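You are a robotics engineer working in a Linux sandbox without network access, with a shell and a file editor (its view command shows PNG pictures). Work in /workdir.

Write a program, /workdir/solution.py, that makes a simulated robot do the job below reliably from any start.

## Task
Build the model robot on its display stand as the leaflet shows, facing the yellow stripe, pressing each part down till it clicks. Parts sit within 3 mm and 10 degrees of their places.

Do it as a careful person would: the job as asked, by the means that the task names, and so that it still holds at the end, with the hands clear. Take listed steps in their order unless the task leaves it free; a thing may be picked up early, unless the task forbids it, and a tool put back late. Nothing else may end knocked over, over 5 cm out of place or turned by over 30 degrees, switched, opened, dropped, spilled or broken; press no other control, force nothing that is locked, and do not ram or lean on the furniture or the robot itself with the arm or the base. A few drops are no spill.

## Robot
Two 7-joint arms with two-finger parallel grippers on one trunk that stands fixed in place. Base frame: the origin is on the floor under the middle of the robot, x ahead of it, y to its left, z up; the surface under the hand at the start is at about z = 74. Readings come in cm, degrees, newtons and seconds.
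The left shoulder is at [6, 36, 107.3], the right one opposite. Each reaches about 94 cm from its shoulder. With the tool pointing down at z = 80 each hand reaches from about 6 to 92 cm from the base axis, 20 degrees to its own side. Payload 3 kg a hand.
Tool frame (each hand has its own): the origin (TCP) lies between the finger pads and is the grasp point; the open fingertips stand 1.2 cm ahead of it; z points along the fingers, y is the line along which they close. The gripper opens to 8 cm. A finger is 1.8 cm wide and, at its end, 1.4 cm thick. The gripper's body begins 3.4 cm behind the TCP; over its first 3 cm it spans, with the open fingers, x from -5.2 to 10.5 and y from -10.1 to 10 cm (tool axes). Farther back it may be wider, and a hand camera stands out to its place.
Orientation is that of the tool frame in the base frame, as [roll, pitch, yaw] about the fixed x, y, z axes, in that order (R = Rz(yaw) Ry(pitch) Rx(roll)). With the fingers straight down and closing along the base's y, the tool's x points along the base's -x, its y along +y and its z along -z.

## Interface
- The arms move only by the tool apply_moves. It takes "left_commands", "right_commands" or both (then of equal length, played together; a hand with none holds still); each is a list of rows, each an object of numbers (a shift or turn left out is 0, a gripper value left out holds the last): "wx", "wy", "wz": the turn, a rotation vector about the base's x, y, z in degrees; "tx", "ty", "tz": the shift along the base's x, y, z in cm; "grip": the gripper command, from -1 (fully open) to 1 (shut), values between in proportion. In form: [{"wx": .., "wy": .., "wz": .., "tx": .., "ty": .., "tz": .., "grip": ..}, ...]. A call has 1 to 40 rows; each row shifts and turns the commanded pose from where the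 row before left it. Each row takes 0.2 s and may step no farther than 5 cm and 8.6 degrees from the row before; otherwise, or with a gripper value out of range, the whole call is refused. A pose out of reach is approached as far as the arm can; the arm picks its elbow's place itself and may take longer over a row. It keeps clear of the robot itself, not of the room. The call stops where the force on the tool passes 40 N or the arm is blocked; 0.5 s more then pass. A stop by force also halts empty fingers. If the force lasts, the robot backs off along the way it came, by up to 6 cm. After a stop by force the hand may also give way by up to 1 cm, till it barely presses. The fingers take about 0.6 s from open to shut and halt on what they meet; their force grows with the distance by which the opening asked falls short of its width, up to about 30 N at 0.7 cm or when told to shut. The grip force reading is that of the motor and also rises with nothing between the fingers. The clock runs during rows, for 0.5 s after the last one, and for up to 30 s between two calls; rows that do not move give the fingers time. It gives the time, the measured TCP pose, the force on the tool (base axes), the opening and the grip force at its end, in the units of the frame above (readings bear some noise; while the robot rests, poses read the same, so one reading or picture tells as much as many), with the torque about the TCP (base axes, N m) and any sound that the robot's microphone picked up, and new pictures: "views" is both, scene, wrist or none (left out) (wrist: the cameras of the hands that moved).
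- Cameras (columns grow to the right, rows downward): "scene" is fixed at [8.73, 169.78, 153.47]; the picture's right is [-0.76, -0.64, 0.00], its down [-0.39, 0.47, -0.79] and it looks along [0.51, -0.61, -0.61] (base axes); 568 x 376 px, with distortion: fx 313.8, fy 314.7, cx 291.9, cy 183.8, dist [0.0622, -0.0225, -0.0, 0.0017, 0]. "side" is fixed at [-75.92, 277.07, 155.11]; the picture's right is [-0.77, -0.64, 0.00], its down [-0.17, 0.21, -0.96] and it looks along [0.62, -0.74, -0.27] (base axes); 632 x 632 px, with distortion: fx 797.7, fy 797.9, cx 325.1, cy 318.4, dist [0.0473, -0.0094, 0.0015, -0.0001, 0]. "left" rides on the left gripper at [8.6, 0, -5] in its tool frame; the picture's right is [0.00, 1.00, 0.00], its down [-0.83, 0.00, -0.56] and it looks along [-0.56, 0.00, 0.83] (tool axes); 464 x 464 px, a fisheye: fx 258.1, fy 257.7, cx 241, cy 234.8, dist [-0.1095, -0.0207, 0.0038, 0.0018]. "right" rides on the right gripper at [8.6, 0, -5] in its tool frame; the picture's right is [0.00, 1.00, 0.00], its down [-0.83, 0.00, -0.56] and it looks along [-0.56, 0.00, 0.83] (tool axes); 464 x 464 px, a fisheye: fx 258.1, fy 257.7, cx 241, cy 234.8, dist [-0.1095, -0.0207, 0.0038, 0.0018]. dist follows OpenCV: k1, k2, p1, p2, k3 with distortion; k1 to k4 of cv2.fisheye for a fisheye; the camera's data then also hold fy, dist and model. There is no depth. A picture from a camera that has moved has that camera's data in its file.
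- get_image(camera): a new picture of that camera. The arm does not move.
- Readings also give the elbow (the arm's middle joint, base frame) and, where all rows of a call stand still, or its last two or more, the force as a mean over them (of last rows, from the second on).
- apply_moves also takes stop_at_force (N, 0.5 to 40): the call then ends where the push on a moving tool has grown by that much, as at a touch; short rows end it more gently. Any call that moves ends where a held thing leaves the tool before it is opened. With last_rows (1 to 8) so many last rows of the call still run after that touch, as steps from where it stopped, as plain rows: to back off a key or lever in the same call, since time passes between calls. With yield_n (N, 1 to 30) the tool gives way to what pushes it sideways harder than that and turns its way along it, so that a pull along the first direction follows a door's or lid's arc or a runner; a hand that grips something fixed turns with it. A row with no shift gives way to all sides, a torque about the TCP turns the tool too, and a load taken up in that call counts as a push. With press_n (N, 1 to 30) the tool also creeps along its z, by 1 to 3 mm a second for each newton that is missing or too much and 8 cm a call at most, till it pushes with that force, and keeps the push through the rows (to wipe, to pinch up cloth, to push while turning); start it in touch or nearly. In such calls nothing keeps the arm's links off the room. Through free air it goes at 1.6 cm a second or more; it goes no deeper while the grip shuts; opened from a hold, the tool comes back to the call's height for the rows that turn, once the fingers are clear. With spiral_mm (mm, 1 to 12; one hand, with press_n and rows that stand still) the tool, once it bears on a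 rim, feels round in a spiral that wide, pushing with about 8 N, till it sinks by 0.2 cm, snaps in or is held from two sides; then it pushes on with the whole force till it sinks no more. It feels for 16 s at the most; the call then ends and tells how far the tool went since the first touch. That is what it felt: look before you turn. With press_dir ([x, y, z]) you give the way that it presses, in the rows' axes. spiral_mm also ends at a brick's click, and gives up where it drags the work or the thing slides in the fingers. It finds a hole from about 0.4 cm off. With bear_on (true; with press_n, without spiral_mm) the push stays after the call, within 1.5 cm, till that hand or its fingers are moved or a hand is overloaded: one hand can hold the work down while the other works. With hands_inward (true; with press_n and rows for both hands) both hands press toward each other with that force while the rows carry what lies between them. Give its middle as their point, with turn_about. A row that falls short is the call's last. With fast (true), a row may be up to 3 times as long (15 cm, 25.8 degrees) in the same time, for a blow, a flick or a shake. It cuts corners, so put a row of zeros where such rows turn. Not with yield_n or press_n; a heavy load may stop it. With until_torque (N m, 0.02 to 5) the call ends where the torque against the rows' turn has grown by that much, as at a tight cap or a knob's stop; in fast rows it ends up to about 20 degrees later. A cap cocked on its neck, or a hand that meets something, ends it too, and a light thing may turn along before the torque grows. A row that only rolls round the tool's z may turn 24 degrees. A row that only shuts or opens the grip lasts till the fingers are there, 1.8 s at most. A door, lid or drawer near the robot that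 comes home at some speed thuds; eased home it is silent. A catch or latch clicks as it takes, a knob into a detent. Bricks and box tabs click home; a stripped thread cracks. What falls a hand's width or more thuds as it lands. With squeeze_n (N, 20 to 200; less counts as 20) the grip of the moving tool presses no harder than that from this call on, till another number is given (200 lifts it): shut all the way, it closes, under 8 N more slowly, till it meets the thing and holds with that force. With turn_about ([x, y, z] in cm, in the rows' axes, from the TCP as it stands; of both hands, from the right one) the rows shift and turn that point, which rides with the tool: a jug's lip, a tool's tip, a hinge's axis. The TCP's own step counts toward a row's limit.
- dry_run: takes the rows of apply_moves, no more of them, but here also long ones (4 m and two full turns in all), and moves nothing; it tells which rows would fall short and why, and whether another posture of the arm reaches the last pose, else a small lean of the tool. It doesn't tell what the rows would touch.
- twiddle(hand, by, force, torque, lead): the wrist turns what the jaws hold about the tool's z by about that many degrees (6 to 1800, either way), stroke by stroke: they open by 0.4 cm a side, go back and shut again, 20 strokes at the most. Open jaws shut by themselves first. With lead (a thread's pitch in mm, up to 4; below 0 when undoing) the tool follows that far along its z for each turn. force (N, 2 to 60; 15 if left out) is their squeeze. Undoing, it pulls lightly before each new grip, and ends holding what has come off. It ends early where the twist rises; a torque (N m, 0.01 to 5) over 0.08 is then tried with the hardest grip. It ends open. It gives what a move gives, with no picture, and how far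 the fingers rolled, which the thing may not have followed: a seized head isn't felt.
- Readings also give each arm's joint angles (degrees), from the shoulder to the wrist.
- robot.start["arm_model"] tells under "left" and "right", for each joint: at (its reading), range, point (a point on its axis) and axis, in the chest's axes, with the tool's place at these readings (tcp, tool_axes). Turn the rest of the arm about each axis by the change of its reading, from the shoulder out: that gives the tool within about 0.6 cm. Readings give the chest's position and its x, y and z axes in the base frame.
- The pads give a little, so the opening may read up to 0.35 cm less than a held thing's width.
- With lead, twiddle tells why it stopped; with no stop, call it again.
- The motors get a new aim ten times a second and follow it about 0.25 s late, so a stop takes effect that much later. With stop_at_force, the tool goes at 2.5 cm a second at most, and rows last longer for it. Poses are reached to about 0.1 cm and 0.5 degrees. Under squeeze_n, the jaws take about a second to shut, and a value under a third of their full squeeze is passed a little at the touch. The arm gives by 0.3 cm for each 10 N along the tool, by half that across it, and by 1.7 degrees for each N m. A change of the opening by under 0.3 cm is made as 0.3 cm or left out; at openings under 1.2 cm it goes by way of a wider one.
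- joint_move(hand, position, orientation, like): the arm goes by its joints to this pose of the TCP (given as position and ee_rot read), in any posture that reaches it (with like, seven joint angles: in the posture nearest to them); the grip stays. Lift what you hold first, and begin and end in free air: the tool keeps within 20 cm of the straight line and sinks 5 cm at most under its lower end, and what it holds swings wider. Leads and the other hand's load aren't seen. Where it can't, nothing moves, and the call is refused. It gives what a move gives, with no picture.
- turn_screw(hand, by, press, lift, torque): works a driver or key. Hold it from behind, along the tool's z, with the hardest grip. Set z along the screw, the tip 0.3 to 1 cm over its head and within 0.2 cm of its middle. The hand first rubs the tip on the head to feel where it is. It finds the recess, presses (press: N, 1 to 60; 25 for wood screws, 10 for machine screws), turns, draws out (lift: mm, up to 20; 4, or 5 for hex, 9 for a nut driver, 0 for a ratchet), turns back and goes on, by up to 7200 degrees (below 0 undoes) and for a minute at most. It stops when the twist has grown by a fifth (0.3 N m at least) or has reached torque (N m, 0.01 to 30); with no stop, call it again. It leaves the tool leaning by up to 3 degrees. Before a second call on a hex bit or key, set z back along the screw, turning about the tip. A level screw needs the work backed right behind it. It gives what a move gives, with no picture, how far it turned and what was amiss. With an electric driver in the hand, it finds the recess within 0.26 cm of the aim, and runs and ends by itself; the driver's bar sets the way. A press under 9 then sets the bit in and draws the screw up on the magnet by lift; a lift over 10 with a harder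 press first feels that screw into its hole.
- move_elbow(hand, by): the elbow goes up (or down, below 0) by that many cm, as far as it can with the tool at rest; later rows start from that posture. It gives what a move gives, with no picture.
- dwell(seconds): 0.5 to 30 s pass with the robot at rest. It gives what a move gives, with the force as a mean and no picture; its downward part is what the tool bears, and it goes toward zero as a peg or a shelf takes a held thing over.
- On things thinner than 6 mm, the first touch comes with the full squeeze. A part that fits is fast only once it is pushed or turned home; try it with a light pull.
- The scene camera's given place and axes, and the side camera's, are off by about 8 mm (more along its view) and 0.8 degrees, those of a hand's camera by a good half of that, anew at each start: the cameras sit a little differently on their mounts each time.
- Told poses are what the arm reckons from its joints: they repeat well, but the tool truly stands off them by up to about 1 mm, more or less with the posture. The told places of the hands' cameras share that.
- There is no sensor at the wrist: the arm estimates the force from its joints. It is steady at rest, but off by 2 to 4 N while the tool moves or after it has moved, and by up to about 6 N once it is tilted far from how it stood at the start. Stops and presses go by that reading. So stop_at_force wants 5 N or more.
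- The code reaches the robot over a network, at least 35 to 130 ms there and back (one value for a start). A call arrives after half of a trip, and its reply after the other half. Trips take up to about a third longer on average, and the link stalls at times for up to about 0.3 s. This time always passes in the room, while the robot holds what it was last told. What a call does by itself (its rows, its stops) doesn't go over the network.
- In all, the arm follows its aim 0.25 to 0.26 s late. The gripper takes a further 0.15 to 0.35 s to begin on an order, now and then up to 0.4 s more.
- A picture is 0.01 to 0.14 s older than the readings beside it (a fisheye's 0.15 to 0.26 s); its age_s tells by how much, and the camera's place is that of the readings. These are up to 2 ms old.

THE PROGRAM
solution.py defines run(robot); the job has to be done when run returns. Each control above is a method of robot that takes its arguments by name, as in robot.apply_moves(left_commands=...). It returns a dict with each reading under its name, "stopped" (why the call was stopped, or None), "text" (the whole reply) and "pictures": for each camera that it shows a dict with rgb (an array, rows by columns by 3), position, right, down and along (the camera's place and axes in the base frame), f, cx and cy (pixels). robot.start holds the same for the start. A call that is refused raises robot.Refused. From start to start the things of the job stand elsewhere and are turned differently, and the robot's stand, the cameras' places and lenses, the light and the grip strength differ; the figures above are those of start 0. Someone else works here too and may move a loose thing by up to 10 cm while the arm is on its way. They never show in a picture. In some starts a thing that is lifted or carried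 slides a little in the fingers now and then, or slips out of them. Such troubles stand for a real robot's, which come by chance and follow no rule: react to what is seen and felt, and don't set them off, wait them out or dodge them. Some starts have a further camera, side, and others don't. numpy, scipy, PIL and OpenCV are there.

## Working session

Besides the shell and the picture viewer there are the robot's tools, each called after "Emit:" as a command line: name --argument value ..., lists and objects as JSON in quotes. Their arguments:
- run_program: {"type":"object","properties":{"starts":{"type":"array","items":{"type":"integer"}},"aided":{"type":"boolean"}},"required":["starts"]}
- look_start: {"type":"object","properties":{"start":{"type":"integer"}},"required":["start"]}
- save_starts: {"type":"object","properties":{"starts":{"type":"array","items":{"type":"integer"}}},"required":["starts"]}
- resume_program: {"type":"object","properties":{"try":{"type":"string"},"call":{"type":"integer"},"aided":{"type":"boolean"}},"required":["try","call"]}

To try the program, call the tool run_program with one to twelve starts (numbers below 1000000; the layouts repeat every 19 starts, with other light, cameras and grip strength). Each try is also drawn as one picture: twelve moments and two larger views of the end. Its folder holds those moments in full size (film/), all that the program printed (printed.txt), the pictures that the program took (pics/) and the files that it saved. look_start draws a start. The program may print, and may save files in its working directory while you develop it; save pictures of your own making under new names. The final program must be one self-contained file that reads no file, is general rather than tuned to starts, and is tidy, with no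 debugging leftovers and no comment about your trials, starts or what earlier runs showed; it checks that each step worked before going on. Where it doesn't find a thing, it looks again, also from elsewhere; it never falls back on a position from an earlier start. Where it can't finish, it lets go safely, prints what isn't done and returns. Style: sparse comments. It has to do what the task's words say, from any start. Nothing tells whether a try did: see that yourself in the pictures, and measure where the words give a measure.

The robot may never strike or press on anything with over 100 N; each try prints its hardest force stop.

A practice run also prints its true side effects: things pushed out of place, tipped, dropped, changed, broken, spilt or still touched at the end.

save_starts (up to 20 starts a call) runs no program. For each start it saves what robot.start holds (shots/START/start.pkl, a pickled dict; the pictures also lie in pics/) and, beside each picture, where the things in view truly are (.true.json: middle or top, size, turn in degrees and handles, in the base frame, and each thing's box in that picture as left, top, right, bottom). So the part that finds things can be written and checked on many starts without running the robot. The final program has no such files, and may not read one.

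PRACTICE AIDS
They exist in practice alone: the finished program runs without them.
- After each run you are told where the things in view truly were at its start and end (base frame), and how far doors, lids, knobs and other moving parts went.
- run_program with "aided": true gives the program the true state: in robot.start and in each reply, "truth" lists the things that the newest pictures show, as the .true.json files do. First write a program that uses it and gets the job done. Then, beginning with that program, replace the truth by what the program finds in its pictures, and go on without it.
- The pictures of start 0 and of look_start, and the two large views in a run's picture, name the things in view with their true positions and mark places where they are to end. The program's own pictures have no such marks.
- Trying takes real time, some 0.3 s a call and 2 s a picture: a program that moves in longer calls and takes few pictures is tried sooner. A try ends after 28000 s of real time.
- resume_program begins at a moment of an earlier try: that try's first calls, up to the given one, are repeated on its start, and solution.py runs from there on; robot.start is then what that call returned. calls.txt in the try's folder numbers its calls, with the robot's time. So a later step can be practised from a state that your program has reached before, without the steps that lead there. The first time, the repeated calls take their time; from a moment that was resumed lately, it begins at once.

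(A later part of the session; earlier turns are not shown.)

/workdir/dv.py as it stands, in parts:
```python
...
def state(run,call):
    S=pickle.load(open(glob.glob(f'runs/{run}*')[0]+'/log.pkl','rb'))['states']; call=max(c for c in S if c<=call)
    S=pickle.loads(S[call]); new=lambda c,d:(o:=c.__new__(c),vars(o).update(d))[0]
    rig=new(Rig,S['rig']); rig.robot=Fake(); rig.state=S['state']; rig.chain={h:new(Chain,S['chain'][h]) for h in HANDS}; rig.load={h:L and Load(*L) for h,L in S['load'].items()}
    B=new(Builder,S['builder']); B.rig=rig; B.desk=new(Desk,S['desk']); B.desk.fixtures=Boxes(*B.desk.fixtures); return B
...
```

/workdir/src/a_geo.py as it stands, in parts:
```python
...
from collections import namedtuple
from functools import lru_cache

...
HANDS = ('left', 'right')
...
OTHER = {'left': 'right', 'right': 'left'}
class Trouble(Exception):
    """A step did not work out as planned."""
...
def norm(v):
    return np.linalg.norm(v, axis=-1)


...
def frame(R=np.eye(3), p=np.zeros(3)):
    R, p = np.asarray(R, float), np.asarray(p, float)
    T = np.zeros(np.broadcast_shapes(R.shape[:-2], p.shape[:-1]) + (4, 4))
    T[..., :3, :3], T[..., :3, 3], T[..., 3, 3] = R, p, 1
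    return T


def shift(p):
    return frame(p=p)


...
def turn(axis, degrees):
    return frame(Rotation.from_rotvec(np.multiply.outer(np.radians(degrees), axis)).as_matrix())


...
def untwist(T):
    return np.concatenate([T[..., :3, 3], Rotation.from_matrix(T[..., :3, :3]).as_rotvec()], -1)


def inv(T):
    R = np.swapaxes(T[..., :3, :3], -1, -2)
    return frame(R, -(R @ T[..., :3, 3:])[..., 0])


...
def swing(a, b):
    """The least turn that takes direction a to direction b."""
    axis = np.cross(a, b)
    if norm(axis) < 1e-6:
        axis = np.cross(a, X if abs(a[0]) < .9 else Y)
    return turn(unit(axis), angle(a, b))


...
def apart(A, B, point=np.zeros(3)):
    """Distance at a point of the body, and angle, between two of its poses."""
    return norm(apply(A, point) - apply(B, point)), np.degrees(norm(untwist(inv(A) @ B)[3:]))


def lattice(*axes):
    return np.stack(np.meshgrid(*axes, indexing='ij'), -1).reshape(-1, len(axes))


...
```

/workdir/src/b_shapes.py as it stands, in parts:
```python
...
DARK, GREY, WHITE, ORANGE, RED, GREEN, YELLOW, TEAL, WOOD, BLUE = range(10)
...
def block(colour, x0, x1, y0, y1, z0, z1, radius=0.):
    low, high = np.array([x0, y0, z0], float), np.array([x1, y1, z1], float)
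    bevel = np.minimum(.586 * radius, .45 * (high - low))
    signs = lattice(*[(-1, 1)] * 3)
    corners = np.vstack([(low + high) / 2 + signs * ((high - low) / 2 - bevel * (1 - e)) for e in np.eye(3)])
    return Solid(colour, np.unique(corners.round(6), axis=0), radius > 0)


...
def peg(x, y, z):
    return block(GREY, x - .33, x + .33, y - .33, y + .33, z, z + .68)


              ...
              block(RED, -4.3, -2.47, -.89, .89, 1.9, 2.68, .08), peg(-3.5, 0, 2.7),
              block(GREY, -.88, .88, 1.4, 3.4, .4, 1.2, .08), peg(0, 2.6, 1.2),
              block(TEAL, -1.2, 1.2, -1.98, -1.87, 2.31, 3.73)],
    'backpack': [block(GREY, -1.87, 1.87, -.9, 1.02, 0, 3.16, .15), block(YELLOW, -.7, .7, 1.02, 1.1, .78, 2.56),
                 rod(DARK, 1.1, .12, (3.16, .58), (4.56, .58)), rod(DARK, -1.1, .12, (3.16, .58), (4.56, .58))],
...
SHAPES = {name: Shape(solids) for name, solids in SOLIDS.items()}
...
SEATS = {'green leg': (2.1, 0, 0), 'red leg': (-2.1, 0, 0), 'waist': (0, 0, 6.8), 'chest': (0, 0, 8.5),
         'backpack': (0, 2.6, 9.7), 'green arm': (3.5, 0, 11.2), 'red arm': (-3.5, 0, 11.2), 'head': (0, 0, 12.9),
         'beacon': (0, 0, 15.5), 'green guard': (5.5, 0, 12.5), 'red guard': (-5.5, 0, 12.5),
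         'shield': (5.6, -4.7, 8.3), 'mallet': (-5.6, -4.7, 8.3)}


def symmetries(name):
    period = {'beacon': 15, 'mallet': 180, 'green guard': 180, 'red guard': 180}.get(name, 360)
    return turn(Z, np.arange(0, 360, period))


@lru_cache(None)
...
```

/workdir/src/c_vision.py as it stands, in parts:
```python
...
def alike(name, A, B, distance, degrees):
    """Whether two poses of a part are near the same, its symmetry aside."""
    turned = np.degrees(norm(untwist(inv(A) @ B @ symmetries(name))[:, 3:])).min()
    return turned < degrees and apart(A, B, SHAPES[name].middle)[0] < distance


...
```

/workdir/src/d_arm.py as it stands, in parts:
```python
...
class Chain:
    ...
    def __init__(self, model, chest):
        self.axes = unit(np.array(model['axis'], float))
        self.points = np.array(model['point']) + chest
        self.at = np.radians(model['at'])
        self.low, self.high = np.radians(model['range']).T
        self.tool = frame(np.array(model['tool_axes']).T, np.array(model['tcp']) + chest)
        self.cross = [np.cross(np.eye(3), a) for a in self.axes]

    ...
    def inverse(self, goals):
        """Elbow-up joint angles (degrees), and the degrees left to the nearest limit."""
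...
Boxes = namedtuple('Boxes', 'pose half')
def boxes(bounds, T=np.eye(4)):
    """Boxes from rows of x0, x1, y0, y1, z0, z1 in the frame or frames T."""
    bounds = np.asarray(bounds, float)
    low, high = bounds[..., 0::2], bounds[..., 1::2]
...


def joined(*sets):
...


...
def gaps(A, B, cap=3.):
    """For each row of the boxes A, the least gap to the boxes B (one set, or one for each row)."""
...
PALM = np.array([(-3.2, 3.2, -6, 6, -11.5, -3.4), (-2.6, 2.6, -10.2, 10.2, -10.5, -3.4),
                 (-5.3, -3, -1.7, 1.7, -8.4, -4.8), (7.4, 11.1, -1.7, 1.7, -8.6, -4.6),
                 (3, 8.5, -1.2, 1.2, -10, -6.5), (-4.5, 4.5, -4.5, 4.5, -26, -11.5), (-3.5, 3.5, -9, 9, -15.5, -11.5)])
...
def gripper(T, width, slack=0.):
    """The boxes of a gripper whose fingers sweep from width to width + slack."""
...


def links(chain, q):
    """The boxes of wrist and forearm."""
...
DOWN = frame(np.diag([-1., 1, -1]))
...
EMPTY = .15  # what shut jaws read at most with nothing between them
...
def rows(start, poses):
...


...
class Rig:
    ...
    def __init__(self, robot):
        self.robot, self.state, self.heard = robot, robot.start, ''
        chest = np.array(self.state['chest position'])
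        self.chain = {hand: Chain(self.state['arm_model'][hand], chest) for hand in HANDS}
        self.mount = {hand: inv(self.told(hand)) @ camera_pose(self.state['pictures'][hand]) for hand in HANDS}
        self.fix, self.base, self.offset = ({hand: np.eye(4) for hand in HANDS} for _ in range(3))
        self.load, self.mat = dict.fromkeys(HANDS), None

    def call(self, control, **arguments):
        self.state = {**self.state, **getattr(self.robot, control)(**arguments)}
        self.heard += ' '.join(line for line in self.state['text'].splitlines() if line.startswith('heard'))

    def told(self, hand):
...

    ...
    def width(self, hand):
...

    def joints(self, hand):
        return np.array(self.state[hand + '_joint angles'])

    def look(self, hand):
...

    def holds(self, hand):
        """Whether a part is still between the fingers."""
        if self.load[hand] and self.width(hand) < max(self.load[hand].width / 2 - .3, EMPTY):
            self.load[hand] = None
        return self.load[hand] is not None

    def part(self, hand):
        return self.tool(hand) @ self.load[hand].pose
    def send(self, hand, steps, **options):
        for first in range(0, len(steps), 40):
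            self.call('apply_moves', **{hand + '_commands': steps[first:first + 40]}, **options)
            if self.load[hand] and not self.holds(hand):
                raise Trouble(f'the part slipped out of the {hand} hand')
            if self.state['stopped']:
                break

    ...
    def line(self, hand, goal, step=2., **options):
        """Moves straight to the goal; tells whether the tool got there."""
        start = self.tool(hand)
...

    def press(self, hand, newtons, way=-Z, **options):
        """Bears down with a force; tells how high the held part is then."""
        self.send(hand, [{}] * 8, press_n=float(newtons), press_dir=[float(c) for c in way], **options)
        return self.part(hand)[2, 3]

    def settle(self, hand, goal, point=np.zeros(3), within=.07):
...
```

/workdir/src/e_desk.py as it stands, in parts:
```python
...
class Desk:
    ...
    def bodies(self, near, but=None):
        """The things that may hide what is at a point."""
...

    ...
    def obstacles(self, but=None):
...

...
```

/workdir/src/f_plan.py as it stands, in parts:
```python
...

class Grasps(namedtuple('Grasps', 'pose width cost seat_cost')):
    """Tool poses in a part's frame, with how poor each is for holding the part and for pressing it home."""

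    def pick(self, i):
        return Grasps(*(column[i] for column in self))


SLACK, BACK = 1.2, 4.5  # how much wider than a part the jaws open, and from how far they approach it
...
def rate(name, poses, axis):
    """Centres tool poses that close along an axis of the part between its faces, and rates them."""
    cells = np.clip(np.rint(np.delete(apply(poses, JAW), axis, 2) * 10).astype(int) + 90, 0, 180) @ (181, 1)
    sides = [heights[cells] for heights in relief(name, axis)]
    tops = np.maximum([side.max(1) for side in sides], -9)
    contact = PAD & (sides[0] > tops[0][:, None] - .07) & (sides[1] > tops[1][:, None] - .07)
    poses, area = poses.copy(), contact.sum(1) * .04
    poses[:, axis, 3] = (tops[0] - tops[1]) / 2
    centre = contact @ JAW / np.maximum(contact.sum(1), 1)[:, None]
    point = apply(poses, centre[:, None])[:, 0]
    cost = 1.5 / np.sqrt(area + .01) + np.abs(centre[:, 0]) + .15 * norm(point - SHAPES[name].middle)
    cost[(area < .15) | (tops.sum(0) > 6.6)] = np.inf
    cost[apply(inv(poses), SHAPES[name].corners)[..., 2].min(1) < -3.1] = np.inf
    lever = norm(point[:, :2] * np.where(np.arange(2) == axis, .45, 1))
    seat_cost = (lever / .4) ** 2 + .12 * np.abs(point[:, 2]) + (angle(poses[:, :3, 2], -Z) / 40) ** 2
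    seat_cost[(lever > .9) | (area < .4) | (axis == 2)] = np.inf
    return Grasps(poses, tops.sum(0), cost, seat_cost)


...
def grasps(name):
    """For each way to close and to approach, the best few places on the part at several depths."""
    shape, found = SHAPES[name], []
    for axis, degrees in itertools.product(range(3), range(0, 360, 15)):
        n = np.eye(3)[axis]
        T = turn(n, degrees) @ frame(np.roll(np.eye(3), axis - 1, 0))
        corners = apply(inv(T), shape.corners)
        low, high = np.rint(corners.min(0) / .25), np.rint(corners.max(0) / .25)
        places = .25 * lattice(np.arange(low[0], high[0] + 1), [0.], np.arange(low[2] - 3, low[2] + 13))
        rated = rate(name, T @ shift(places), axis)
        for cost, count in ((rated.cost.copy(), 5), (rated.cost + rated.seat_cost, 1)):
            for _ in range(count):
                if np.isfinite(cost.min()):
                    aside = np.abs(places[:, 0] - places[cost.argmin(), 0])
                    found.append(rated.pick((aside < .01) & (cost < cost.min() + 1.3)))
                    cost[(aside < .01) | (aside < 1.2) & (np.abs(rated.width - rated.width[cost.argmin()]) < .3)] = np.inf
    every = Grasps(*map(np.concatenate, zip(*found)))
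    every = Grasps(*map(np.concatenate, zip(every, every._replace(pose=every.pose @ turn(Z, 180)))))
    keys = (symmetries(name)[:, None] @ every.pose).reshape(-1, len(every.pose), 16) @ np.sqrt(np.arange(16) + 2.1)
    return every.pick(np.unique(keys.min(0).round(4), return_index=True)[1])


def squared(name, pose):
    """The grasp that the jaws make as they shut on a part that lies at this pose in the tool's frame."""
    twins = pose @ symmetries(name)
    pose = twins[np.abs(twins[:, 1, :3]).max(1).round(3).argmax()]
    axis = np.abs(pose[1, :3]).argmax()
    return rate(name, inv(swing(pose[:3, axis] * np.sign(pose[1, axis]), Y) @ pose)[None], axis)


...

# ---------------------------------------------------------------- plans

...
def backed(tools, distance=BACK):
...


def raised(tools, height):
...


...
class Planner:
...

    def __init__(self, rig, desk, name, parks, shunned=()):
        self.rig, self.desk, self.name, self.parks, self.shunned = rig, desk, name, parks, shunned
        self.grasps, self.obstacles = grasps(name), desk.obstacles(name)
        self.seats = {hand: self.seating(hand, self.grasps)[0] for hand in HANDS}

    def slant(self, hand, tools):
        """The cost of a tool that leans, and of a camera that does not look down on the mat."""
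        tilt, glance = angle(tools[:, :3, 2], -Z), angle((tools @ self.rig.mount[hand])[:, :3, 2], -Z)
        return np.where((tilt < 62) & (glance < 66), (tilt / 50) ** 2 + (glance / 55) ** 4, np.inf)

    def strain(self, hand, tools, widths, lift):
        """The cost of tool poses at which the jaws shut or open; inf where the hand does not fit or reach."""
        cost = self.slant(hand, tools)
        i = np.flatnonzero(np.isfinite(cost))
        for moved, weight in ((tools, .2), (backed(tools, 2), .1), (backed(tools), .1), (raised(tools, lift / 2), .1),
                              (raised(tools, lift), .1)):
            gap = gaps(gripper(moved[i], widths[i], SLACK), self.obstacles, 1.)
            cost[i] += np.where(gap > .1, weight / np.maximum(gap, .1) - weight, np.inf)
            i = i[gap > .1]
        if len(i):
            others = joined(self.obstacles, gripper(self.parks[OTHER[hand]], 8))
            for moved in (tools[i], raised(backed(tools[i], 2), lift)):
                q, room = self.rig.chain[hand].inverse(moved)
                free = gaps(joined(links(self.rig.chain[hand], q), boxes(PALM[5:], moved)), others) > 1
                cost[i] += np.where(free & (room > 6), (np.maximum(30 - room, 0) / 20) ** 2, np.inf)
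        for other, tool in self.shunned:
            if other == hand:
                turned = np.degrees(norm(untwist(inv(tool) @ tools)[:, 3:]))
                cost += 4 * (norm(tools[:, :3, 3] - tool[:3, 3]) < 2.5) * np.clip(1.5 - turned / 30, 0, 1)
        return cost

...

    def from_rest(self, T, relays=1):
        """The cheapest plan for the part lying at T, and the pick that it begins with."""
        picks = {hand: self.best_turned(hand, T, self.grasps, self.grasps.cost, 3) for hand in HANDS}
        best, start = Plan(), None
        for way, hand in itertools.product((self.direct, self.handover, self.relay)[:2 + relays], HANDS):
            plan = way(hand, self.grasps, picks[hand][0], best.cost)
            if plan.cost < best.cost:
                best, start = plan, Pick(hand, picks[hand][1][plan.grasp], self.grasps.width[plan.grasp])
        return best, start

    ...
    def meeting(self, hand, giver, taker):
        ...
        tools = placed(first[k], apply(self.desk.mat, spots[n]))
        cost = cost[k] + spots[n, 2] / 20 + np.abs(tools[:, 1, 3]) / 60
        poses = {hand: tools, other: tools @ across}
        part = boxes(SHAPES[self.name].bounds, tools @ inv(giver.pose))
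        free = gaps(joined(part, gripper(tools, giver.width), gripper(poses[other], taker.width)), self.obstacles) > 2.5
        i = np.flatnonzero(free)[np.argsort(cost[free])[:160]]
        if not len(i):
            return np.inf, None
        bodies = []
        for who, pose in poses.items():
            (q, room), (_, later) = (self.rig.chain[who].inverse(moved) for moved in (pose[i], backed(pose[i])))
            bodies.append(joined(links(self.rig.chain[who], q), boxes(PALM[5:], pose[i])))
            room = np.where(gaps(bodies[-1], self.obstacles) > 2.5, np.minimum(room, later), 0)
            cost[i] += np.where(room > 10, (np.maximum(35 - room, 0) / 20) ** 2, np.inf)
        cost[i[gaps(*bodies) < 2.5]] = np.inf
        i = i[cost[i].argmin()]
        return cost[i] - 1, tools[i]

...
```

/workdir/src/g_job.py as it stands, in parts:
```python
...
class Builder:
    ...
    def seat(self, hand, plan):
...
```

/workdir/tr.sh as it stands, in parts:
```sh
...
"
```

```bash
cd /workdir && cp -r src src_bak1 && ./tr.sh 015_start26 | tail -70; cat runs/016_start26/printed.txt | head -90
```

```text
[456] lay 
[459] inspect right [102] socket [. -. -.01] rot [-. .6 -.] [.62, .63, .56, .61, -.24, .63, .5] 
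[471] search [103, 104] beacon missing [] best 1.01 off {'beacon': .1} 1s 
[480] seized right close x [.2 .73 2.01] [-.3 -.9 -.3] w 1.56 1.37 like [.91] 
[482] inspect right [106] socket [-.01 -. -.02] rot [-. -.8 -.] [.51, .47, .24, .17, -.4, -.3, .19] 
[482] plan right lay 13.9 tilt 58 0s 
[482] lay 
[495] search [108, 109] beacon missing [] best .96 off {'beacon': .1} 1s 
[504] seized left close x [-. . 1.75] [-. -. -1.] w 1.56 1.44 like [1.02] 
[506] plan left seat .7 tilt 1 0s 
[506] no way left [57.33 .34 97.96] 1s 
[506] no way left [57.42 .33 103.96] 1s 
[508] no way left [57.33 .34 97.96] 1s 
[513] stand [-.03 .06 -.53] [.69] pin [-.06 -.01 -.03] 
[515] stand [.01 -. .06] [.68] pin [-.04 -.01 -.02] 
[517] press 8 at [.04 -.01 .19] F0 2.5 F [-2.0, 3.2, 6.4] 
[518] press 18 at [.08 .04 .04] F0 6.4 F [-2.2, 4.4, 19.4] 
[520] GREEN GUARD t 1043 cpu 121 
[529] search [114, 115] green guard missing [] best 1.14 off {'green guard': .1} 1s 
[537] seized right close y [-. -. 1.75] [. -. -1.] w 2.94 2.96 like [1.21] 
[539] plan right seat .6 tilt 2 0s 
[542] stand [-.14 .01 .26] [.8] pin [-.02 -.03 .01] 
[547] press 8 at [-.03 -.02 .22] F0 .5 F [-.1, .1, 6.9] 
[548] press 18 at [-.06 .06 .18] F0 6.9 F [-2.2, -3.2, 18.6] 
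[549] heard: snap, pop 
[549] press 25 at [.18 .08 -.05] F0 18.6 F [-4.2, -7.5, 25.1] 
[551] RED GUARD t 1099 cpu 125 
[560] search [120, 121] red guard missing [] best 1.26 off {'red guard': .1} 1s 
[567] seized left close y [. . 2.] [-. -. -1.] w 2.94 2.96 like [1.21] 
[569] plan left seat .4 tilt 1 0s 
[572] stand [.21 .05 -.18] [.8] pin [-.06 -.02 .] 
[577] press 8 at [-.03 .03 .19] F0 .5 F [-1.2, 4.9, 7.2] 
[578] press 18 at [-.11 .09 .06] F0 7.2 F [-2.7, 7.9, 17.4] 
[579] press 25 at [-.09 .11 -.01] F0 17.4 F [-2.9, 10.7, 24.7] 
[581] SHIELD t 1148 cpu 129 
[590] search [126, 127] shield missing [] best 1.2 off {'shield': .1} 2s 
[597] seized right close z [-. .5 .69] [-. -1. .] w 1.38 1.33 like [1.11] 
[599] plan right lay 19.1 tilt 2 5s 
[599] lay 
[612] search [131, 132] shield missing [] best 1.18 off {'shield': .1} 2s 
[619] seized right close x [-. .5 .5] [. -1. .] w 1.54 1.55 like [1.21] 
[621] plan right pass 9.4 tilt 45 0s 
[621] no way right [50.43 27.99 85.8] 1s 
[631] inspect right [136, 137] socket [-. -. -.03] rot [1. -3.1 .4] [.83] 
[634] seized left close y [-. -1.3 3.25] [. . -1.] w .4 .41 like [.83] 
[640] plan left seat 2.7 tilt 1 0s 
[647] stand [-.03 -.03 .35] [.64] pin [-.02 .05 .01] 
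[650] press 8 at [-.02 .04 -.3] F0 .4 F [-4.1, 1.8, 1.1] 
[651] press 18 at [.17 .03 -.79] F0 1.1 F [-6.6, .7, 16.6] 
[652] press 25 at [.4 .12 -.91] F0 16.6 F [-5.4, -1.7, 23.9] 
[653] press 30 at [.52 .22 -1.] F0 23.9 F [-5.5, -4.2, 29.5] 
[654] press 30 at [.53 .24 -1.02] F0 29.5 F [-5.7, -4.1, 29.4] 
[654] TROUBLE the shield does not click [.64] 
[655] plan left seat 2.8 tilt 1 0s 
[660] stand [-.01 -.04 .35] [.68] pin [-.04 .04 -.02] 
[664] press 8 at [.02 -.11 -.05] F0 1.5 F [-4.0, .7, 4.7] 
[665] press 18 at [.36 -.15 -.98] F0 4.7 F [-6.7, -2.0, 16.6] 
[666] press 25 at [.43 -.11 -1.11] F0 16.6 F [-7.8, -2.4, 24.2] 
[667] press 30 at [.5 -.02 -1.18] F0 24.2 F [-9.4, -1.3, 29.0] 
[668] press 30 at [.51 -. -1.21] F0 29.0 F [-7.9, -2.2, 30.6] 
[668] TROUBLE the shield does not click [.68] 
[669] plan left seat 2.8 tilt 1 0s 
[674] stand [-.01 -.03 .36] [.67] pin [-.06 .03 -.02] 
[676] press 8 at [.04 -.09 .1] F0 1.4 F [-6.4, 1.7, 5.3] 
[677] press 18 at [.19 -.01 -.84] F0 5.3 F [-7.5, .7, 16.2] 
[678] press 25 at [.37 .04 -.95] F0 16.2 F [-7.0, -2.1, 23.8] 
[679] press 30 at [.55 .13 -1.09] F0 23.8 F [-5.7, -5.1, 29.0] 
[680] press 30 at [.56 .16 -1.1] F0 29.0 F [-5.7, -5.0, 29.0] 
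[680] TROUBLE the shield does not click [.67] 
 
poke (5.5, 0, 13.2) gap 1.0
   5 [ 0.06 -0.03  0.01] [0.3, -2.6, 5.3] 
   8 [ 0.08 -0.04  0.01] [-0.6, -3.0, 7.3] 
   11 [ 0.09 -0.05  0.  ] [-1.8, -3.9, 11.4] 
   14 [ 0.09 -0.04  0.  ] [-0.9, -5.5, 13.6] 
   17 [ 0.1  -0.04  0.  ] [-1.6, -5.9, 15.9] 
   20 [ 0.11 -0.05 -0.01] [-2.6, -7.0, 20.1] 
   23 [ 0.18 -0.24 -0.08] [-3.8, -9.8, 23.2] heard: pop
  off 
    z {'stand': (75.8, 0), 'green leg': (80.0, 0), 'red leg': (80.0, 0), 'waist': (84.3, 0), 'chest': (87.4, 0), 'backpack': (88.5, 0), 'green arm': (86.3, 0), 'red arm': (86.3, 0), 'head': (90.9, 0)}
poke (0, 0, 16.02) gap 1.0
   8 [ 0.04 -0.02  0.19] [1.6, -2.7, 7.9] 
   18 [ 0.07 -0.02  0.08] [-1.1, -3.7, 18.0] heard: snap
   25 [0.09 0.01 0.08] [-2.6, -5.4, 25.1] 
   30 [0.12 0.03 0.07] [-4.7, -7.1, 31.0] 
  off 
    z {'stand': (75.8, 0), 'green leg': (80.0, 0), 'red leg': (80.0, 0), 'waist': (84.2, 0), 'chest': (87.3, 0), 'backpack': (88.3, 0), 'green arm': (86.1, 0), 'red arm': (86.1, 0), 'head': (90.7, 0)}
poke (5.6, -4.7, 9) gap 0.9722919053346539
   5 [-0.01  0.    0.02] [0.9, -2.4, 6.6] 
   8 [-0.01  0.    0.01] [0.5, -2.8, 7.1] 
   11 [-0.    0.01  0.01] [-1.0, -3.7, 11.2] 
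   14 [-0.04  0.   -1.37] [-2.8, -5.3, 9.3] heard: pop
  off 
    z {'stand': (75.8, 0), 'green leg': (80.0, 0), 'red leg': (80.0, 0), 'waist': (84.3, 0), 'chest': (87.4, 0), 'backpack': (88.5, 0), 'green arm': (86.3, 0), 'red arm': (86.3, 0), 'head': (90.8, 0)}
poke (0, 0, 16.02) gap 1.0
   8 [0.09 0.09 0.16] [1.6, -2.5, 7.6] 
   18 [0.11 0.12 0.04] [-0.9, -3.6, 17.1] heard: snap
   25 [0.14 0.14 0.03] [-3.3, -5.2, 24.8] 
   30 [0.15 0.14 0.02] [-3.8, -6.1, 29.7] 
  off 
    z {'stand': (75.8, 0), 'green leg': (80.0, 0), 'red leg': (80.0, 0), 'waist': (84.2, 0), 'chest': (87.3, 0), 'backpack': (88.3, 0), 'green arm': (86.1, 0), 'red arm': (86.1, 0), 'head': (90.7, 0)}
poke (-5.5, 0, 13.2) gap 1.0
   5 [ 0.01 -0.01  0.15] [-2.6, 2.3, 4.9] 
   8 [ 0.03 -0.01  0.15] [-4.2, 3.1, 9.4] 
   11 [ 0.04 -0.01  0.14] [-4.7, 3.8, 11.4] 
   14 [ 0.04 -0.02  0.14] [-4.8, 5.8, 15.8] 
   17 [0.1  0.16 0.02] [-4.2, 6.3, 15.7] heard: pop
  off 
    z {'stand': (75.8, 0), 'green leg': (80.0, 0), 'red leg': (80.0, 0), 'waist': (84.3, 0), 'chest': (87.4, 0), 'backpack': (88.5, 0), 'green arm': (86.3, 0), 'red arm': (86.3, 0), 'head': (90.8, 0)}
poke (0, 0, 16.02) gap 1.0
   8 [ 0.   -0.01  0.34] [-3.0, 1.0, 6.6] 
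   18 [ 0.17 -0.06  0.25] [-2.2, 1.5, 18.0] 
   25 [ 0.06 -0.07  0.19] [-7.6, 3.7, 25.5] heard: snap
   30 [ 0.08 -0.08  0.18] [-8.8, 4.4, 29.7] 
  off 
    z {'stand': (75.8, 0), 'green leg': (80.0, 0), 'red leg': (80.0, 0), 'waist': (84.2, 0), 'chest': (87.3, 0), 'backpack': (88.3, 0), 'green arm': (86.1, 0), 'red arm': (86.1, 0), 'head': (90.7, 0)}
poke (-5.6, -4.7, 9) gap 0.8772242725791479
   5 [ 0.03 -0.    0.1 ] [-4.1, 2.6, 6.7] 
   8 [ 0.04 -0.    0.1 ] [-4.1, 2.7, 6.9] 
   11 [ 0.01 -0.01 -1.17] [-4.1, 2.7, 6.9] heard: pop
  off 
    z {'stand': (75.8, 0), 'green leg': (80.0, 0), 'red leg': (80.0, 0), 'waist': (84.7, 17), 'chest': (87.8, 17), 'backpack': (89.4, 16), 'green arm': (86.3, 17), 'red arm': (85.5, 17), 'head': (90.9, 17)}
poke (0, 0, 16.02) gap 1.0
   8 [ 0.06 -0.06  0.22] [-1.1, -0.3, 8.0] 
   18 [ 0.14 -0.22  0.11] [-0.1, -3.2, 18.3] 
   25 [ 0.19 -0.34  0.07] [-0.5, -4.9, 24.0] 
   30 [ 0.23 -0.46  0.01] [0.8, -6.1, 28.8] 
  off 
    z {'stand': (75.8, 0), 'green leg': (80.0, 0), 'red leg': (80.0, 0), 'waist': (84.3, 0), 'chest': (87.4, 0), 'backpack': (88.5, 0), 'green arm': (86.3, 0), 'red arm': (86.3, 0), 'head': (90.8, 0)}
built 8 calls 448 pictures 8 cpu 3 min 5
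```

```bash
cd /workdir && ls runs/015_start26 runs/015_start26/film; tail -20 runs/015_start26/calls.txt; cat runs/015_start26/printed.txt | tail -30; cat d16.py d17.py d19.py d25.py
```

```text
runs/015_start26:
calls.txt
film
film.png
log.pkl
pics
printed.txt
solution.py
trace.txt

runs/015_start26/film:
00_0s.png
01_53s.png
02_112s.png
03_158s.png
04_231s.png
05_288s.png
06_404s.png
07_528s.png
08_748s.png
09_1028s.png
10_1141s.png
11_1334s.png
661 1300.6 s apply_moves
662 1301.7 s apply_moves
663 1302.9 s apply_moves
664 1305.0 s apply_moves
665 1307.2 s apply_moves
666 1309.3 s apply_moves
667 1311.4 s apply_moves
668 1313.6 s apply_moves
669 1315.1 s apply_moves
670 1315.3 s dry_run
671 1317.0 s apply_moves
672 1317.0 s get_image
673 1320.7 s apply_moves
674 1320.8 s get_image
675 1322.9 s apply_moves
676 1325.0 s apply_moves
677 1327.2 s apply_moves
678 1329.3 s apply_moves
679 1331.4 s apply_moves
680 1333.6 s apply_moves
FAILED Trouble('the shield does not click')
built 11 calls 680 pictures 146 cpu 152 min 34
from dv import *
import os
class Fake:
    def __init__(s,n): s.start=pickle.load(open(f'shots/{n%19}/start.pkl','rb'))
def parks(mat): return {h:shift(mat[:3,3]+[-16,SIDE[h]*38,28])@DOWN for h in HANDS}
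def say(G): return f'close {"xyz"[np.abs(G[:3,1]).argmax()]} at {G[:3,3].round(2)} dir {G[:3,2].round(1)}'
if __name__=='__main__':
  for run in sys.argv[1:]:
    d=pickle.load(open(f'runs/{run}/desk.pkl','rb')); rig=Rig(Fake(int(run.split('start')[1]))); print(run,d.stand[:3,3]); d.fixtures=Boxes(np.delete(d.fixtures.pose,2,0),np.delete(d.fixtures.half,2,0))
    for n in SEATS:
        if n in d.parts and n not in os.environ.get('ONLY',n): del d.parts[n]
        if n in d.parts:
            t0=time.time(); P=Planner(rig,d,n,parks(d.mat)); t1=time.time(); plan,start=P.from_rest(d.parts[n])
            if start: print(f'  {n:11s} {len(P.grasps.cost)} seats {P.seats["left"].min():.1f} {P.seats["right"].min():.1f} | {plan.cost:.1f} {start[0]} {plan.step} tilt {angle(start[1][:3,2],-Z):.0f}',say(P.grasps.pose[plan.grasp]),'>'+say(plan.next_grasp.pose) if plan.next_grasp else ('up %.2f'%(plan.tool@inv(P.grasps.pose[plan.grasp]))[2,2] if plan.step=='lay' else ''),f'{t1-t0:.0f}s {time.time()-t1:.0f}s')
            elif (a:=P.askew(d.parts[n])): print(f'  {n:11s} askew',a.hand,round(a.width,2),'tilt',round(angle(a.tool[:3,2],-Z)),say(inv(d.parts[n])@a.tool),'y',(inv(d.parts[n])@a.tool)[:3,1],f'{time.time()-t1:.0f}s')
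            else: print(f'  {n:11s} NO PLAN seats {P.seats["left"].min():.1f} {P.seats["right"].min():.1f}',d.parts[n][:3,3]-d.mat[:3,3],f'{time.time()-t1:.0f}s')
            del d.parts[n]
        d.built+=(n,)
from d16 import *
run=sys.argv[1]; n=sys.argv[2]
d=pickle.load(open(f'runs/{run}/desk.pkl','rb')); rig=Rig(Fake(int(run.split('start')[1])))
d.fixtures=Boxes(np.delete(d.fixtures.pose,2,0),np.delete(d.fixtures.half,2,0))
for m in SEATS:
    if m==n: break
    d.parts.pop(m,None); d.built+=(m,)
T=d.parts[n]; print(n,(inv(d.mat)@T).round(2))
P=Planner(rig,d,n,parks(d.mat)); G=P.grasps
print(len(G.cost),'grasps; seatable',np.isfinite(G.seat_cost).sum())
for h in HANDS:
    s=P.seats[h]; print(h,'seats',np.isfinite(s).sum())
    for i in np.argsort(s)[:8]:
        if np.isfinite(s[i]): print('   ',round(s[i],2),say(G.pose[i]),round(G.cost[i],2),round(G.seat_cost[i],2))
    c,tools=P.best_turned(h,T,G,G.cost,3); print(h,'picks',np.isfinite(c).sum())
    for i in np.argsort(c)[:8]:
        if np.isfinite(c[i]): print('   ',round(c[i],2),say(G.pose[i]),round(G.cost[i],2),round(G.seat_cost[i],2),'tilt',round(angle(tools[i][:3,2],-Z)))
print({m:(inv(d.mat)@U)[:3,3].round(1).tolist() for m,U in d.parts.items()})
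tools=(T@symmetries(n)[:,None]@G.pose).reshape(-1,4,4); W=np.tile(G.width,len(symmetries(n)))
for h in HANDS:
    ok=np.isfinite(P.slant(h,tools)); B=P.obstacles
    g=gaps(gripper(tools[ok],W[ok],SLACK),B,1.); room=rig.chain[h].inverse(tools[ok])[1]
    print(h,'slant ok',ok.sum(),'gap ok',(g>.1).sum(),'room ok',(room>6).sum(),'both',((g>.1)&(room>6)).sum())
    if h=='right':
      for k in np.argsort(-g)[:5]:
        each=[gaps(gripper(tools[ok][k][None],W[ok][k][None],SLACK),Boxes(B.pose[j:j+1],B.half[j:j+1]),1.)[0] for j in range(len(B.pose))]
        print('   ',round(g[k],2),round(room[k]),np.argmin(each),say(inv(T)@tools[ok][k]))
exec(open('d17.py').read())
middle=apply(T,SHAPES[n].middle); B=P.obstacles; print(len(d.fixtures.pose),len(model(d.built).solids))
for yaw in (12,-12):
    tools=(shift(middle)@turn(Z,yaw)@shift(-middle)@T@symmetries(n)[:,None]@G.pose).reshape(-1,4,4); ok=angle(tools[:,:3,2],-Z)<48; tools=tools[ok]; W=np.tile(G.width,24)[ok]
    g=gaps(gripper(tools,W,SLACK),B,1.); st=P.strain('right',tools,W,3)
    for k in np.argsort(-g)[:4]:
        each=[gaps(gripper(tools[k][None],W[k][None],SLACK),Boxes(B.pose[j:j+1],B.half[j:j+1]),1.)[0] for j in range(len(B.pose))]
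        print(yaw,round(g[k],2),np.argmin(each),tools[k][:3,3]-d.mat[:3,3],tools[k][:3,2],tools[k][:3,0],st[k])
t=frame(DOWN[:3,:3],d.mat[:3,3]+[13.49,-15.76,.97])[None]
for m in (t,raised(backed(t,2),3)):
    q,room=rig.chain['right'].inverse(m); Lk=joined(links(rig.chain['right'],q),boxes(PALM[5:],m)); print(q,room)
    for i in range(4):
        each=[gaps(Boxes(Lk.pose[:,i:i+1],Lk.half[:,i:i+1]),Boxes(B.pose[j:j+1],B.half[j:j+1]))[0] for j in range(len(B.pose))]; print(i,np.min(each),np.argmin(each),Lk.pose[0,i,:3,3]-d.mat[:3,3])
for m in (t,backed(t,2),backed(t),raised(t,3)):
    Lk=gripper(m,np.array([2.]),SLACK)
    each=[gaps(Lk,Boxes(B.pose[j:j+1],B.half[j:j+1]))[0] for j in range(len(B.pose))]; print(np.min(each),np.argmin(each),(B.pose[np.argmin(each)]-d.mat)[:3,3],B.half[np.argmin(each)])
from dv import *
for run in sys.argv[1:]:
    S=pickle.load(open(glob.glob(f'runs/{run}*')[0]+'/log.pkl','rb'))['states']; print(run)
    for c in list(S)[::3]:
        B=state(run,c); row=f'{c:4}'
        for h in HANDS:
            q=B.rig.joints(h); n=B.rig.chain[h].inverse(B.rig.told(h)[None])[0][0]
            e=[B.rig.chain[h].forward(np.radians(a[None]))[2][0,3] for a in(q,n)]
            row+=f"  {str(q[:3].round()):18} {str(n[:3].round()):16} elbow off {norm(e[0]-e[1]):4.1f}"
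        print(row)
```

```bash
cd /workdir && python3 - <<'EOF'
import re
def sub(path, old, new, count=1):
    s=open(path).read(); assert s.count(old)>=1, (path, old[:50]); open(path,'w').write(s.replace(old,new,count))
sub('src/a_geo.py','from functools import lru_cache','from functools import cached_property, lru_cache')
# shapes
sub('src/b_shapes.py',"block(GREY, -.88, .88, 1.4, 3.4, .4, 1.2, .08), peg(0, 2.6, 1.2),","block(GREY, -.88, .88, 1.4, 3.5, .5, 1.3, .08), peg(0, 2.75, 1.3),")
sub('src/b_shapes.py',"block(GREY, -1.87, 1.87, -.9, 1.02, 0, 3.16, .15), block(YELLOW, -.7, .7, 1.02, 1.1, .78, 2.56),","block(GREY, -1.87, 1.87, -1, 1, 0, 3.16, .15), block(YELLOW, -.7, .7, 1, 1.11, .78, 2.56),")
sub('src/b_shapes.py',"'backpack': (0, 2.6, 9.7)","'backpack': (0, 2.75, 9.8)")
sub('src/b_shapes.py',"""'mallet': (-5.6, -4.7, 8.3)}
""","""'mallet': (-5.6, -4.7, 8.3)}

# A push far from the model's middle would prise its waist off. The free hand takes that load at one of
# these spots, propping the model up (1) or holding its other side down (-1).
BRACES = {'green arm': [(-3.5, 0, 11.88, -1), (-1.8, 0, 12.87, -1)], 'red arm': [(5.5, 0, 13.18, -1)],
          'green guard': [(6.6, 0, 6.65, 1), (-5.5, 0, 13.18, -1)], 'red guard': [(-6.6, 0, 6.65, 1), (5.5, 0, 14.12, -1)],
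          'shield': [(6.4, -5.2, 6.75, 1), (6, -5.55, 6.75, 1)], 'mallet': [(-6.4, -5.2, 6.75, 1), (-6, -5.55, 6.75, 1)]}
""")
# rig
p='src/d_arm.py'
sub(p,"""        self.load, self.mat = dict.fromkeys(HANDS), None

    def call(self, control, **arguments):
        self.state = {**self.state, **getattr(self.robot, control)(**arguments)}
        self.heard += ' '.join(line for line in self.state['text'].splitlines() if line.startswith('heard'))
""","""        self.load, self.mat, self.dropped = dict.fromkeys(HANDS), None, None

    def call(self, control, **arguments):
        try:
            self.state = {**self.state, **getattr(self.robot, control)(**arguments)}
        except self.robot.Refused as refusal:
            raise Trouble(f'{control} was refused: {refusal}')
        self.heard += ' '.join(line for line in self.state['text'].splitlines() if line.startswith('heard'))
        for hand, load in self.load.items():
            if load and self.width(hand) < max(load.width / 2 - .3, EMPTY):
                self.dropped, self.load[hand] = self.part(hand), None
                raise Trouble(f'the {load.name} slipped out of the {hand} hand')

    def clicks(self):
        \"\"\"How many joints were heard to click home, less those heard to come apart.\"\"\"
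        return self.heard.count('snap') - self.heard.count('pop')
""")
sub(p,"""    def joints(self, hand):
        return np.array(self.state[hand + '_joint angles'])
""","""    def force(self, hand):
        return np.array(self.state[hand + '_force'])

    def joints(self, hand):
        return np.array(self.state[hand + '_joint angles'])

    def posture(self, hand):
        \"\"\"The joint angles that the collision checks assume for the hand's pose, and how far the arm is off them.\"\"\"
        q = self.chain[hand].inverse(self.told(hand)[None])[0][0]
        return q, np.abs(q - self.joints(hand)).max()
""")
sub(p,"""    def holds(self, hand):
        \"\"\"Whether a part is still between the fingers.\"\"\"
        if self.load[hand] and self.width(hand) < max(self.load[hand].width / 2 - .3, EMPTY):
            self.load[hand] = None
        return self.load[hand] is not None

""","")
sub(p,"""            if self.load[hand] and not self.holds(hand):
                raise Trouble(f'the part slipped out of the {hand} hand')
""","")
sub(p,"""    def press(self, hand, newtons, way=-Z, **options):
        \"\"\"Bears down with a force; tells how high the held part is then.\"\"\"
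        self.send(hand, [{}] * 8, press_n=float(newtons), press_dir=[float(c) for c in way], **options)
        return self.part(hand)[2, 3]
""","""    def nudge(self, shifts, count=1):
        \"\"\"Shifts the aims of one or both hands together, in so many rows.\"\"\"
        self.call('apply_moves', **{hand + '_commands': [dict(zip(('tx', 'ty', 'tz'), map(float, by / count)))] * count
                                    for hand, by in shifts.items()})
""")
# planner
p='src/f_plan.py'
sub(p,'''class Grasps(namedtuple('Grasps', 'pose width cost seat_cost')):
    """Tool poses in a part's frame, with how poor each is for holding the part and for pressing it home."""

    def pick(self, i):
        return Grasps(*(column[i] for column in self))

''','''class Table:
    """A tuple of equally long columns."""

    def pick(self, i):
        return type(self)(*(column[i] for column in self))

    @classmethod
    def of(cls, tables):
        return cls(*map(np.concatenate, zip(*tables)))


class Grasps(Table, namedtuple('Grasps', 'pose width cost seat_cost')):
    """Tool poses in a part's frame, with how poor each is for holding the part and for pressing it home."""


class Braces(Table, namedtuple('Braces', 'pose sense share cost')):
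    """Tool poses in the stand's frame, each with the way it pushes and the share of the load that it takes."""

''')
sub(p,"seat_cost[(lever > .9) | (area < .4) | (axis == 2)] = np.inf","seat_cost[(lever > .9) | (area < .25) | (axis == 2)] = np.inf")
sub(p,"""    every = Grasps(*map(np.concatenate, zip(*found)))
    every = Grasps(*map(np.concatenate, zip(every, every._replace(pose=every.pose @ turn(Z, 180)))))
""","""    every = Grasps.of(found + [some._replace(pose=some.pose @ turn(Z, 180)) for some in found])
""")
s=open(p).read()
a=s.index('def squared('); b=s.index('# ---------------------------------------------------------------- plans')
s=s[:a]+'''def squared(name, pose, opening):
    """The grasp that the jaws made as they shut to this opening on a part at this pose in the tool's frame."""
    twins = pose @ symmetries(name)
    pose = twins[np.abs(twins[:, 1, :3]).max(1).round(3).argmax()]
    axis = np.abs(pose[1, :3]).argmax()
    errors = lattice(np.arange(-2, 3) * .15, [0.], np.arange(-2, 3) * .15)
    near = rate(name, inv(swing(pose[:3, axis] * np.sign(pose[1, axis]), Y) @ pose) @ shift(errors), axis)
    doubt = 3 * np.maximum(np.abs(near.width - opening) - .2, 0) + norm(errors)
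    i = doubt.argmin()
    return Grasps(near.pose[i] @ shift(-errors[i]), near.width[i], near.cost[i], (near.seat_cost + 8 * (doubt - doubt[i])).min())


def held(load):
    """The grasp by which a part is held. One that is held askew cannot be pressed home."""
    square = squared(*load)
    seat_cost = square.seat_cost if alike(load.name, load.pose, inv(square.pose), .5, 9) and square.seat_cost < 12 else np.inf
    return Grasps(inv(load.pose)[None], np.array([load.width]), np.zeros(1), np.array([seat_cost]))


def braces(name):
    """The poses in which shut fingers touch the spots that brace the model for a part."""
    found, lever = [], np.array(SEATS[name][:2])
    for *spot, sense in BRACES[name]:
        yaw, dip, roll = lattice(np.arange(0, 360, 15), (10, 20, 30) if sense > 0 else (15, 30, 45, 60), (0, -20, 20)).T
        tools, ones = turn(Z, yaw) @ turn(Y, 90 - dip) @ DOWN @ turn(Z, roll), np.ones(len(yaw))
        edge = np.c_[.9 * sense * ones, 1.4 * sense * np.sign(tools[:, 2, 1].round(2)), (.8 - .4 * sense) * ones]
        share = 1 if sense > 0 else .8 * min(1, norm(lever) / norm(spot[:2]))
        cost = np.abs(roll) / 40 + (sense > 0) * (dip / 30) ** 2 + norm(lever - sense * share * np.array(spot[:2])) / 2
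        found.append(Braces(shift(spot) @ tools @ shift(-edge), sense * ones, share * ones, cost))
    return Braces.of(found)


'''+s[b:]
a=s.index('    def __init__(self, rig, desk, name, parks'); b=s.index('    def slant(')
s=s[:a]+'''    def __init__(self, rig, desk, name, parks, shunned=()):
        self.rig, self.desk, self.name, self.parks, self.shunned = rig, desk, name, parks, shunned
        self.grasps, self.obstacles = grasps(name), desk.obstacles(name)

    @cached_property
    def seats(self):
        return {hand: self.seating(hand, self.grasps)[0] for hand in HANDS}

    @cached_property
    def braces(self):
        return {hand: self.free_braces(hand) for hand in HANDS}

    def dislike(self, hand, tools):
        """The cost of being near a pose that has failed before."""
        cost = np.zeros(len(tools))
        for other, tool in self.shunned:
            if other == hand:
                turned = np.degrees(norm(untwist(inv(tool) @ tools)[:, 3:]))
                cost += 4 * (norm(tools[:, :3, 3] - tool[:3, 3]) < 2.5) * np.clip(1.5 - turned / 30, 0, 1)
        return cost

    def arm(self, hand, tools):
        """The boxes of wrist and forearm at these tool poses, and the degrees left to the joints' limits."""
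        q, room = self.rig.chain[hand].inverse(tools)
        return joined(links(self.rig.chain[hand], q), boxes(PALM[5:], tools)), room

'''+s[b:]
a=s.index("                q, room = self.rig.chain[hand].inverse(moved)\n                free"); b=s.index('    def from_rest(')
s=s[:a]+'''                arm, room = self.arm(hand, moved)
                cost[i] += np.where((gaps(arm, others) > 1) & (room > 6), (np.maximum(30 - room, 0) / 20) ** 2, np.inf)
        return cost + self.dislike(hand, tools)

    def free_braces(self, hand):
        """The best braces from each side that the hand can get to."""
        options = braces(self.name)
        things = joined(self.obstacles, boxes(SHAPES[self.name].bounds, self.desk.seat(self.name)))
        tools = raised(self.desk.stand @ options.pose, -.3 * options.sense[:, None])
        cost = options.cost + self.dislike(hand, tools)
        for moved in (tools, backed(tools, 1.5), backed(tools)):
            arm, room = self.arm(hand, moved)
            gap = np.minimum(gaps(boxes(PALM, moved), things), gaps(arm, things) - 1)
            free = (gaps(gripper(moved, 0), things, .3) > .18) & (gap > .7) & (room > 8)
            cost += np.where(free, .3 / np.maximum(gap, .7) + (np.maximum(30 - room, 0) / 35) ** 2, np.inf)
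        i = np.argsort(cost.reshape(-1, 24), 1)[:, :2] + np.arange(0, len(cost), 24)[:, None]
        return options._replace(cost=cost).pick(i[np.isfinite(cost[i])])

    def bracing(self, hand, tools, widths):
        """For each pose of the pressing hand, the cost of each brace of the other hand."""
        options = self.braces[OTHER[hand]]
        presser = joined(*(part for moved in (tools, raised(tools, 4.5), backed(tools))
                           for part in (gripper(moved, widths, SLACK), self.arm(hand, moved)[0])))
        cost = np.tile(options.cost, (len(tools), 1))
        for k, tool in enumerate(self.desk.stand @ options.pose):
            ends = np.array([tool, backed(tool)])
            helper = joined(gripper(ends, 0), self.arm(OTHER[hand], ends)[0])
            gap = gaps(presser, Boxes(helper.pose.reshape(-1, 4, 4), helper.half.reshape(-1, 3)), 2.)
            cost[:, k] += np.where(gap > .6, 1 / np.maximum(gap, .6) - .5, np.inf)
        return cost

    def pressing(self, hand, tools, widths, lift):
        """The cost of poses from which to press the part home, with that of the best brace for each."""
        cost = self.strain(hand, tools, widths, lift)
        i = np.flatnonzero(np.isfinite(cost))
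        if self.name in BRACES and len(i):
            unbraced = 7 if norm(SEATS[self.name][:2]) < 4 else np.inf
            cost[i] += self.bracing(hand, tools[i], widths[i]).min(1, initial=unbraced)
        return cost

    def best_turned(self, rating, hand, T, grasps, cost, lift):
        """For each grasp of the part at T, the least cost over the part's symmetries, and the tool's pose."""
        i, turned = np.flatnonzero(np.isfinite(cost)), T @ symmetries(self.name)
        total, tools = np.full(len(cost), np.inf), T @ grasps.pose
        if len(i):
            options = turned @ grasps.pose[i, None]
            rated = rating(hand, options.reshape(-1, 4, 4), np.repeat(grasps.width[i], len(turned)), lift)
            rated = rated.reshape(len(i), -1)
            total[i], tools[i] = cost[i] + rated.min(1), options[np.arange(len(i)), rated.argmin(1)]
        return total, tools

    def seating(self, hand, grasps):
        return self.best_turned(self.pressing, hand, self.desk.seat(self.name), grasps, grasps.cost + grasps.seat_cost, 4.5)

'''+s[b:]
s=s.replace("self.best_turned(hand, T, self.grasps, self.grasps.cost, 3)","self.best_turned(self.strain, hand, T, self.grasps, self.grasps.cost, 3)")
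a=s.index("        bodies = []\n        for who, pose in poses.items():"); b=s.index("        cost[i[gaps(*bodies) < 2.5]]")
s=s[:a]+'''        bodies = []
        for who, pose in poses.items():
            for moved, weight in ((raised(pose[i], 6), 0), (backed(pose[i]), .5), (pose[i], .5)):
                arm, room = self.arm(who, moved)
                free = (gaps(arm, self.obstacles) > 2.5) & (room > 10)
                cost[i] += np.where(free, weight * (np.maximum(35 - room, 0) / 20) ** 2, np.inf)
            cost[i] += self.dislike(who, pose[i])
            bodies.append(arm)
'''+s[b:]
open(p,'w').write(s)
EOF
python3 - <<'EOF'
import json,glob
for n in (0,):
    print(open(glob.glob(f'/workdir/shots/{n}/pics/*scene*.true.json')[0]).read()[:1500])
EOF
```

```text
{"time_s": 0.0, "things": [{"name": "red trimmed leg", "centre": [65.3, 12.2, 76.4], "size": [3.2, 4.8, 7.5], "yaw": 19.0, "tilt": 90, "foot_top_z": [74.8, 78.0], "box": [400, 113, 412, 123]}, {"name": "green trimmed leg", "centre": [62.1, -36.5, 76.3], "size": [3.2, 4.8, 7.5], "yaw": -95.0, "tilt": 92, "foot_top_z": [74.6, 78.0], "box": [440, 89, 453, 97]}, {"name": "robot waist", "centre": [63.6, 20.7, 76.0], "size": [6.4, 3.4, 2.4], "yaw": -170.0, "tilt": 0, "foot_top_z": [74.8, 77.2], "box": [395, 121, 410, 129]}, {"name": "robot chest", "centre": [66.9, 31.1, 77.3], "size": [8.6, 5.3, 5.1], "yaw": 91.0, "tilt": 0, "foot_top_z": [74.8, 79.9], "box": [380, 122, 393, 134]}, {"name": "robot backpack", "centre": [71.8, 40.7, 75.8], "size": [3.8, 2.0, 4.6], "yaw": -78.0, "tilt": 90, "foot_top_z": [74.8, 76.8], "box": [363, 131, 374, 139]}, {"name": "red trimmed arm", "centre": [51.7, 1.8, 76.7], "size": [4.0, 6.8, 6.6], "yaw": 107.0, "tilt": 91, "foot_top_z": [74.6, 78.8], "box": [431, 114, 446, 123]},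 {"name": "red shoulder guard", "centre": [50.6, 34.2, 75.4], "size": [2.8, 3.0, 1.6], "yaw": -64.0, "tilt": 17, "foot_top_z": [74.0, 76.7], "box": [411, 141, 419, 148]}, {"name": "green trimmed arm", "centre": [74.8, -33.4, 75.9], "size": [4.0, 6.8, 6.6], "yaw": -7.0, "tilt": 60, "foot_top_z": [72.5, 79.3], "box": [417, 85, 428, 93]}, {"name": "green shoulder guard", "centre": [71.9, -14.4, 75.6], "size": [2.8, 3.0, 1.6], "yaw": -109.0, "tilt": 0, "foot_top_z": [74.8, 76.4], "bo
```

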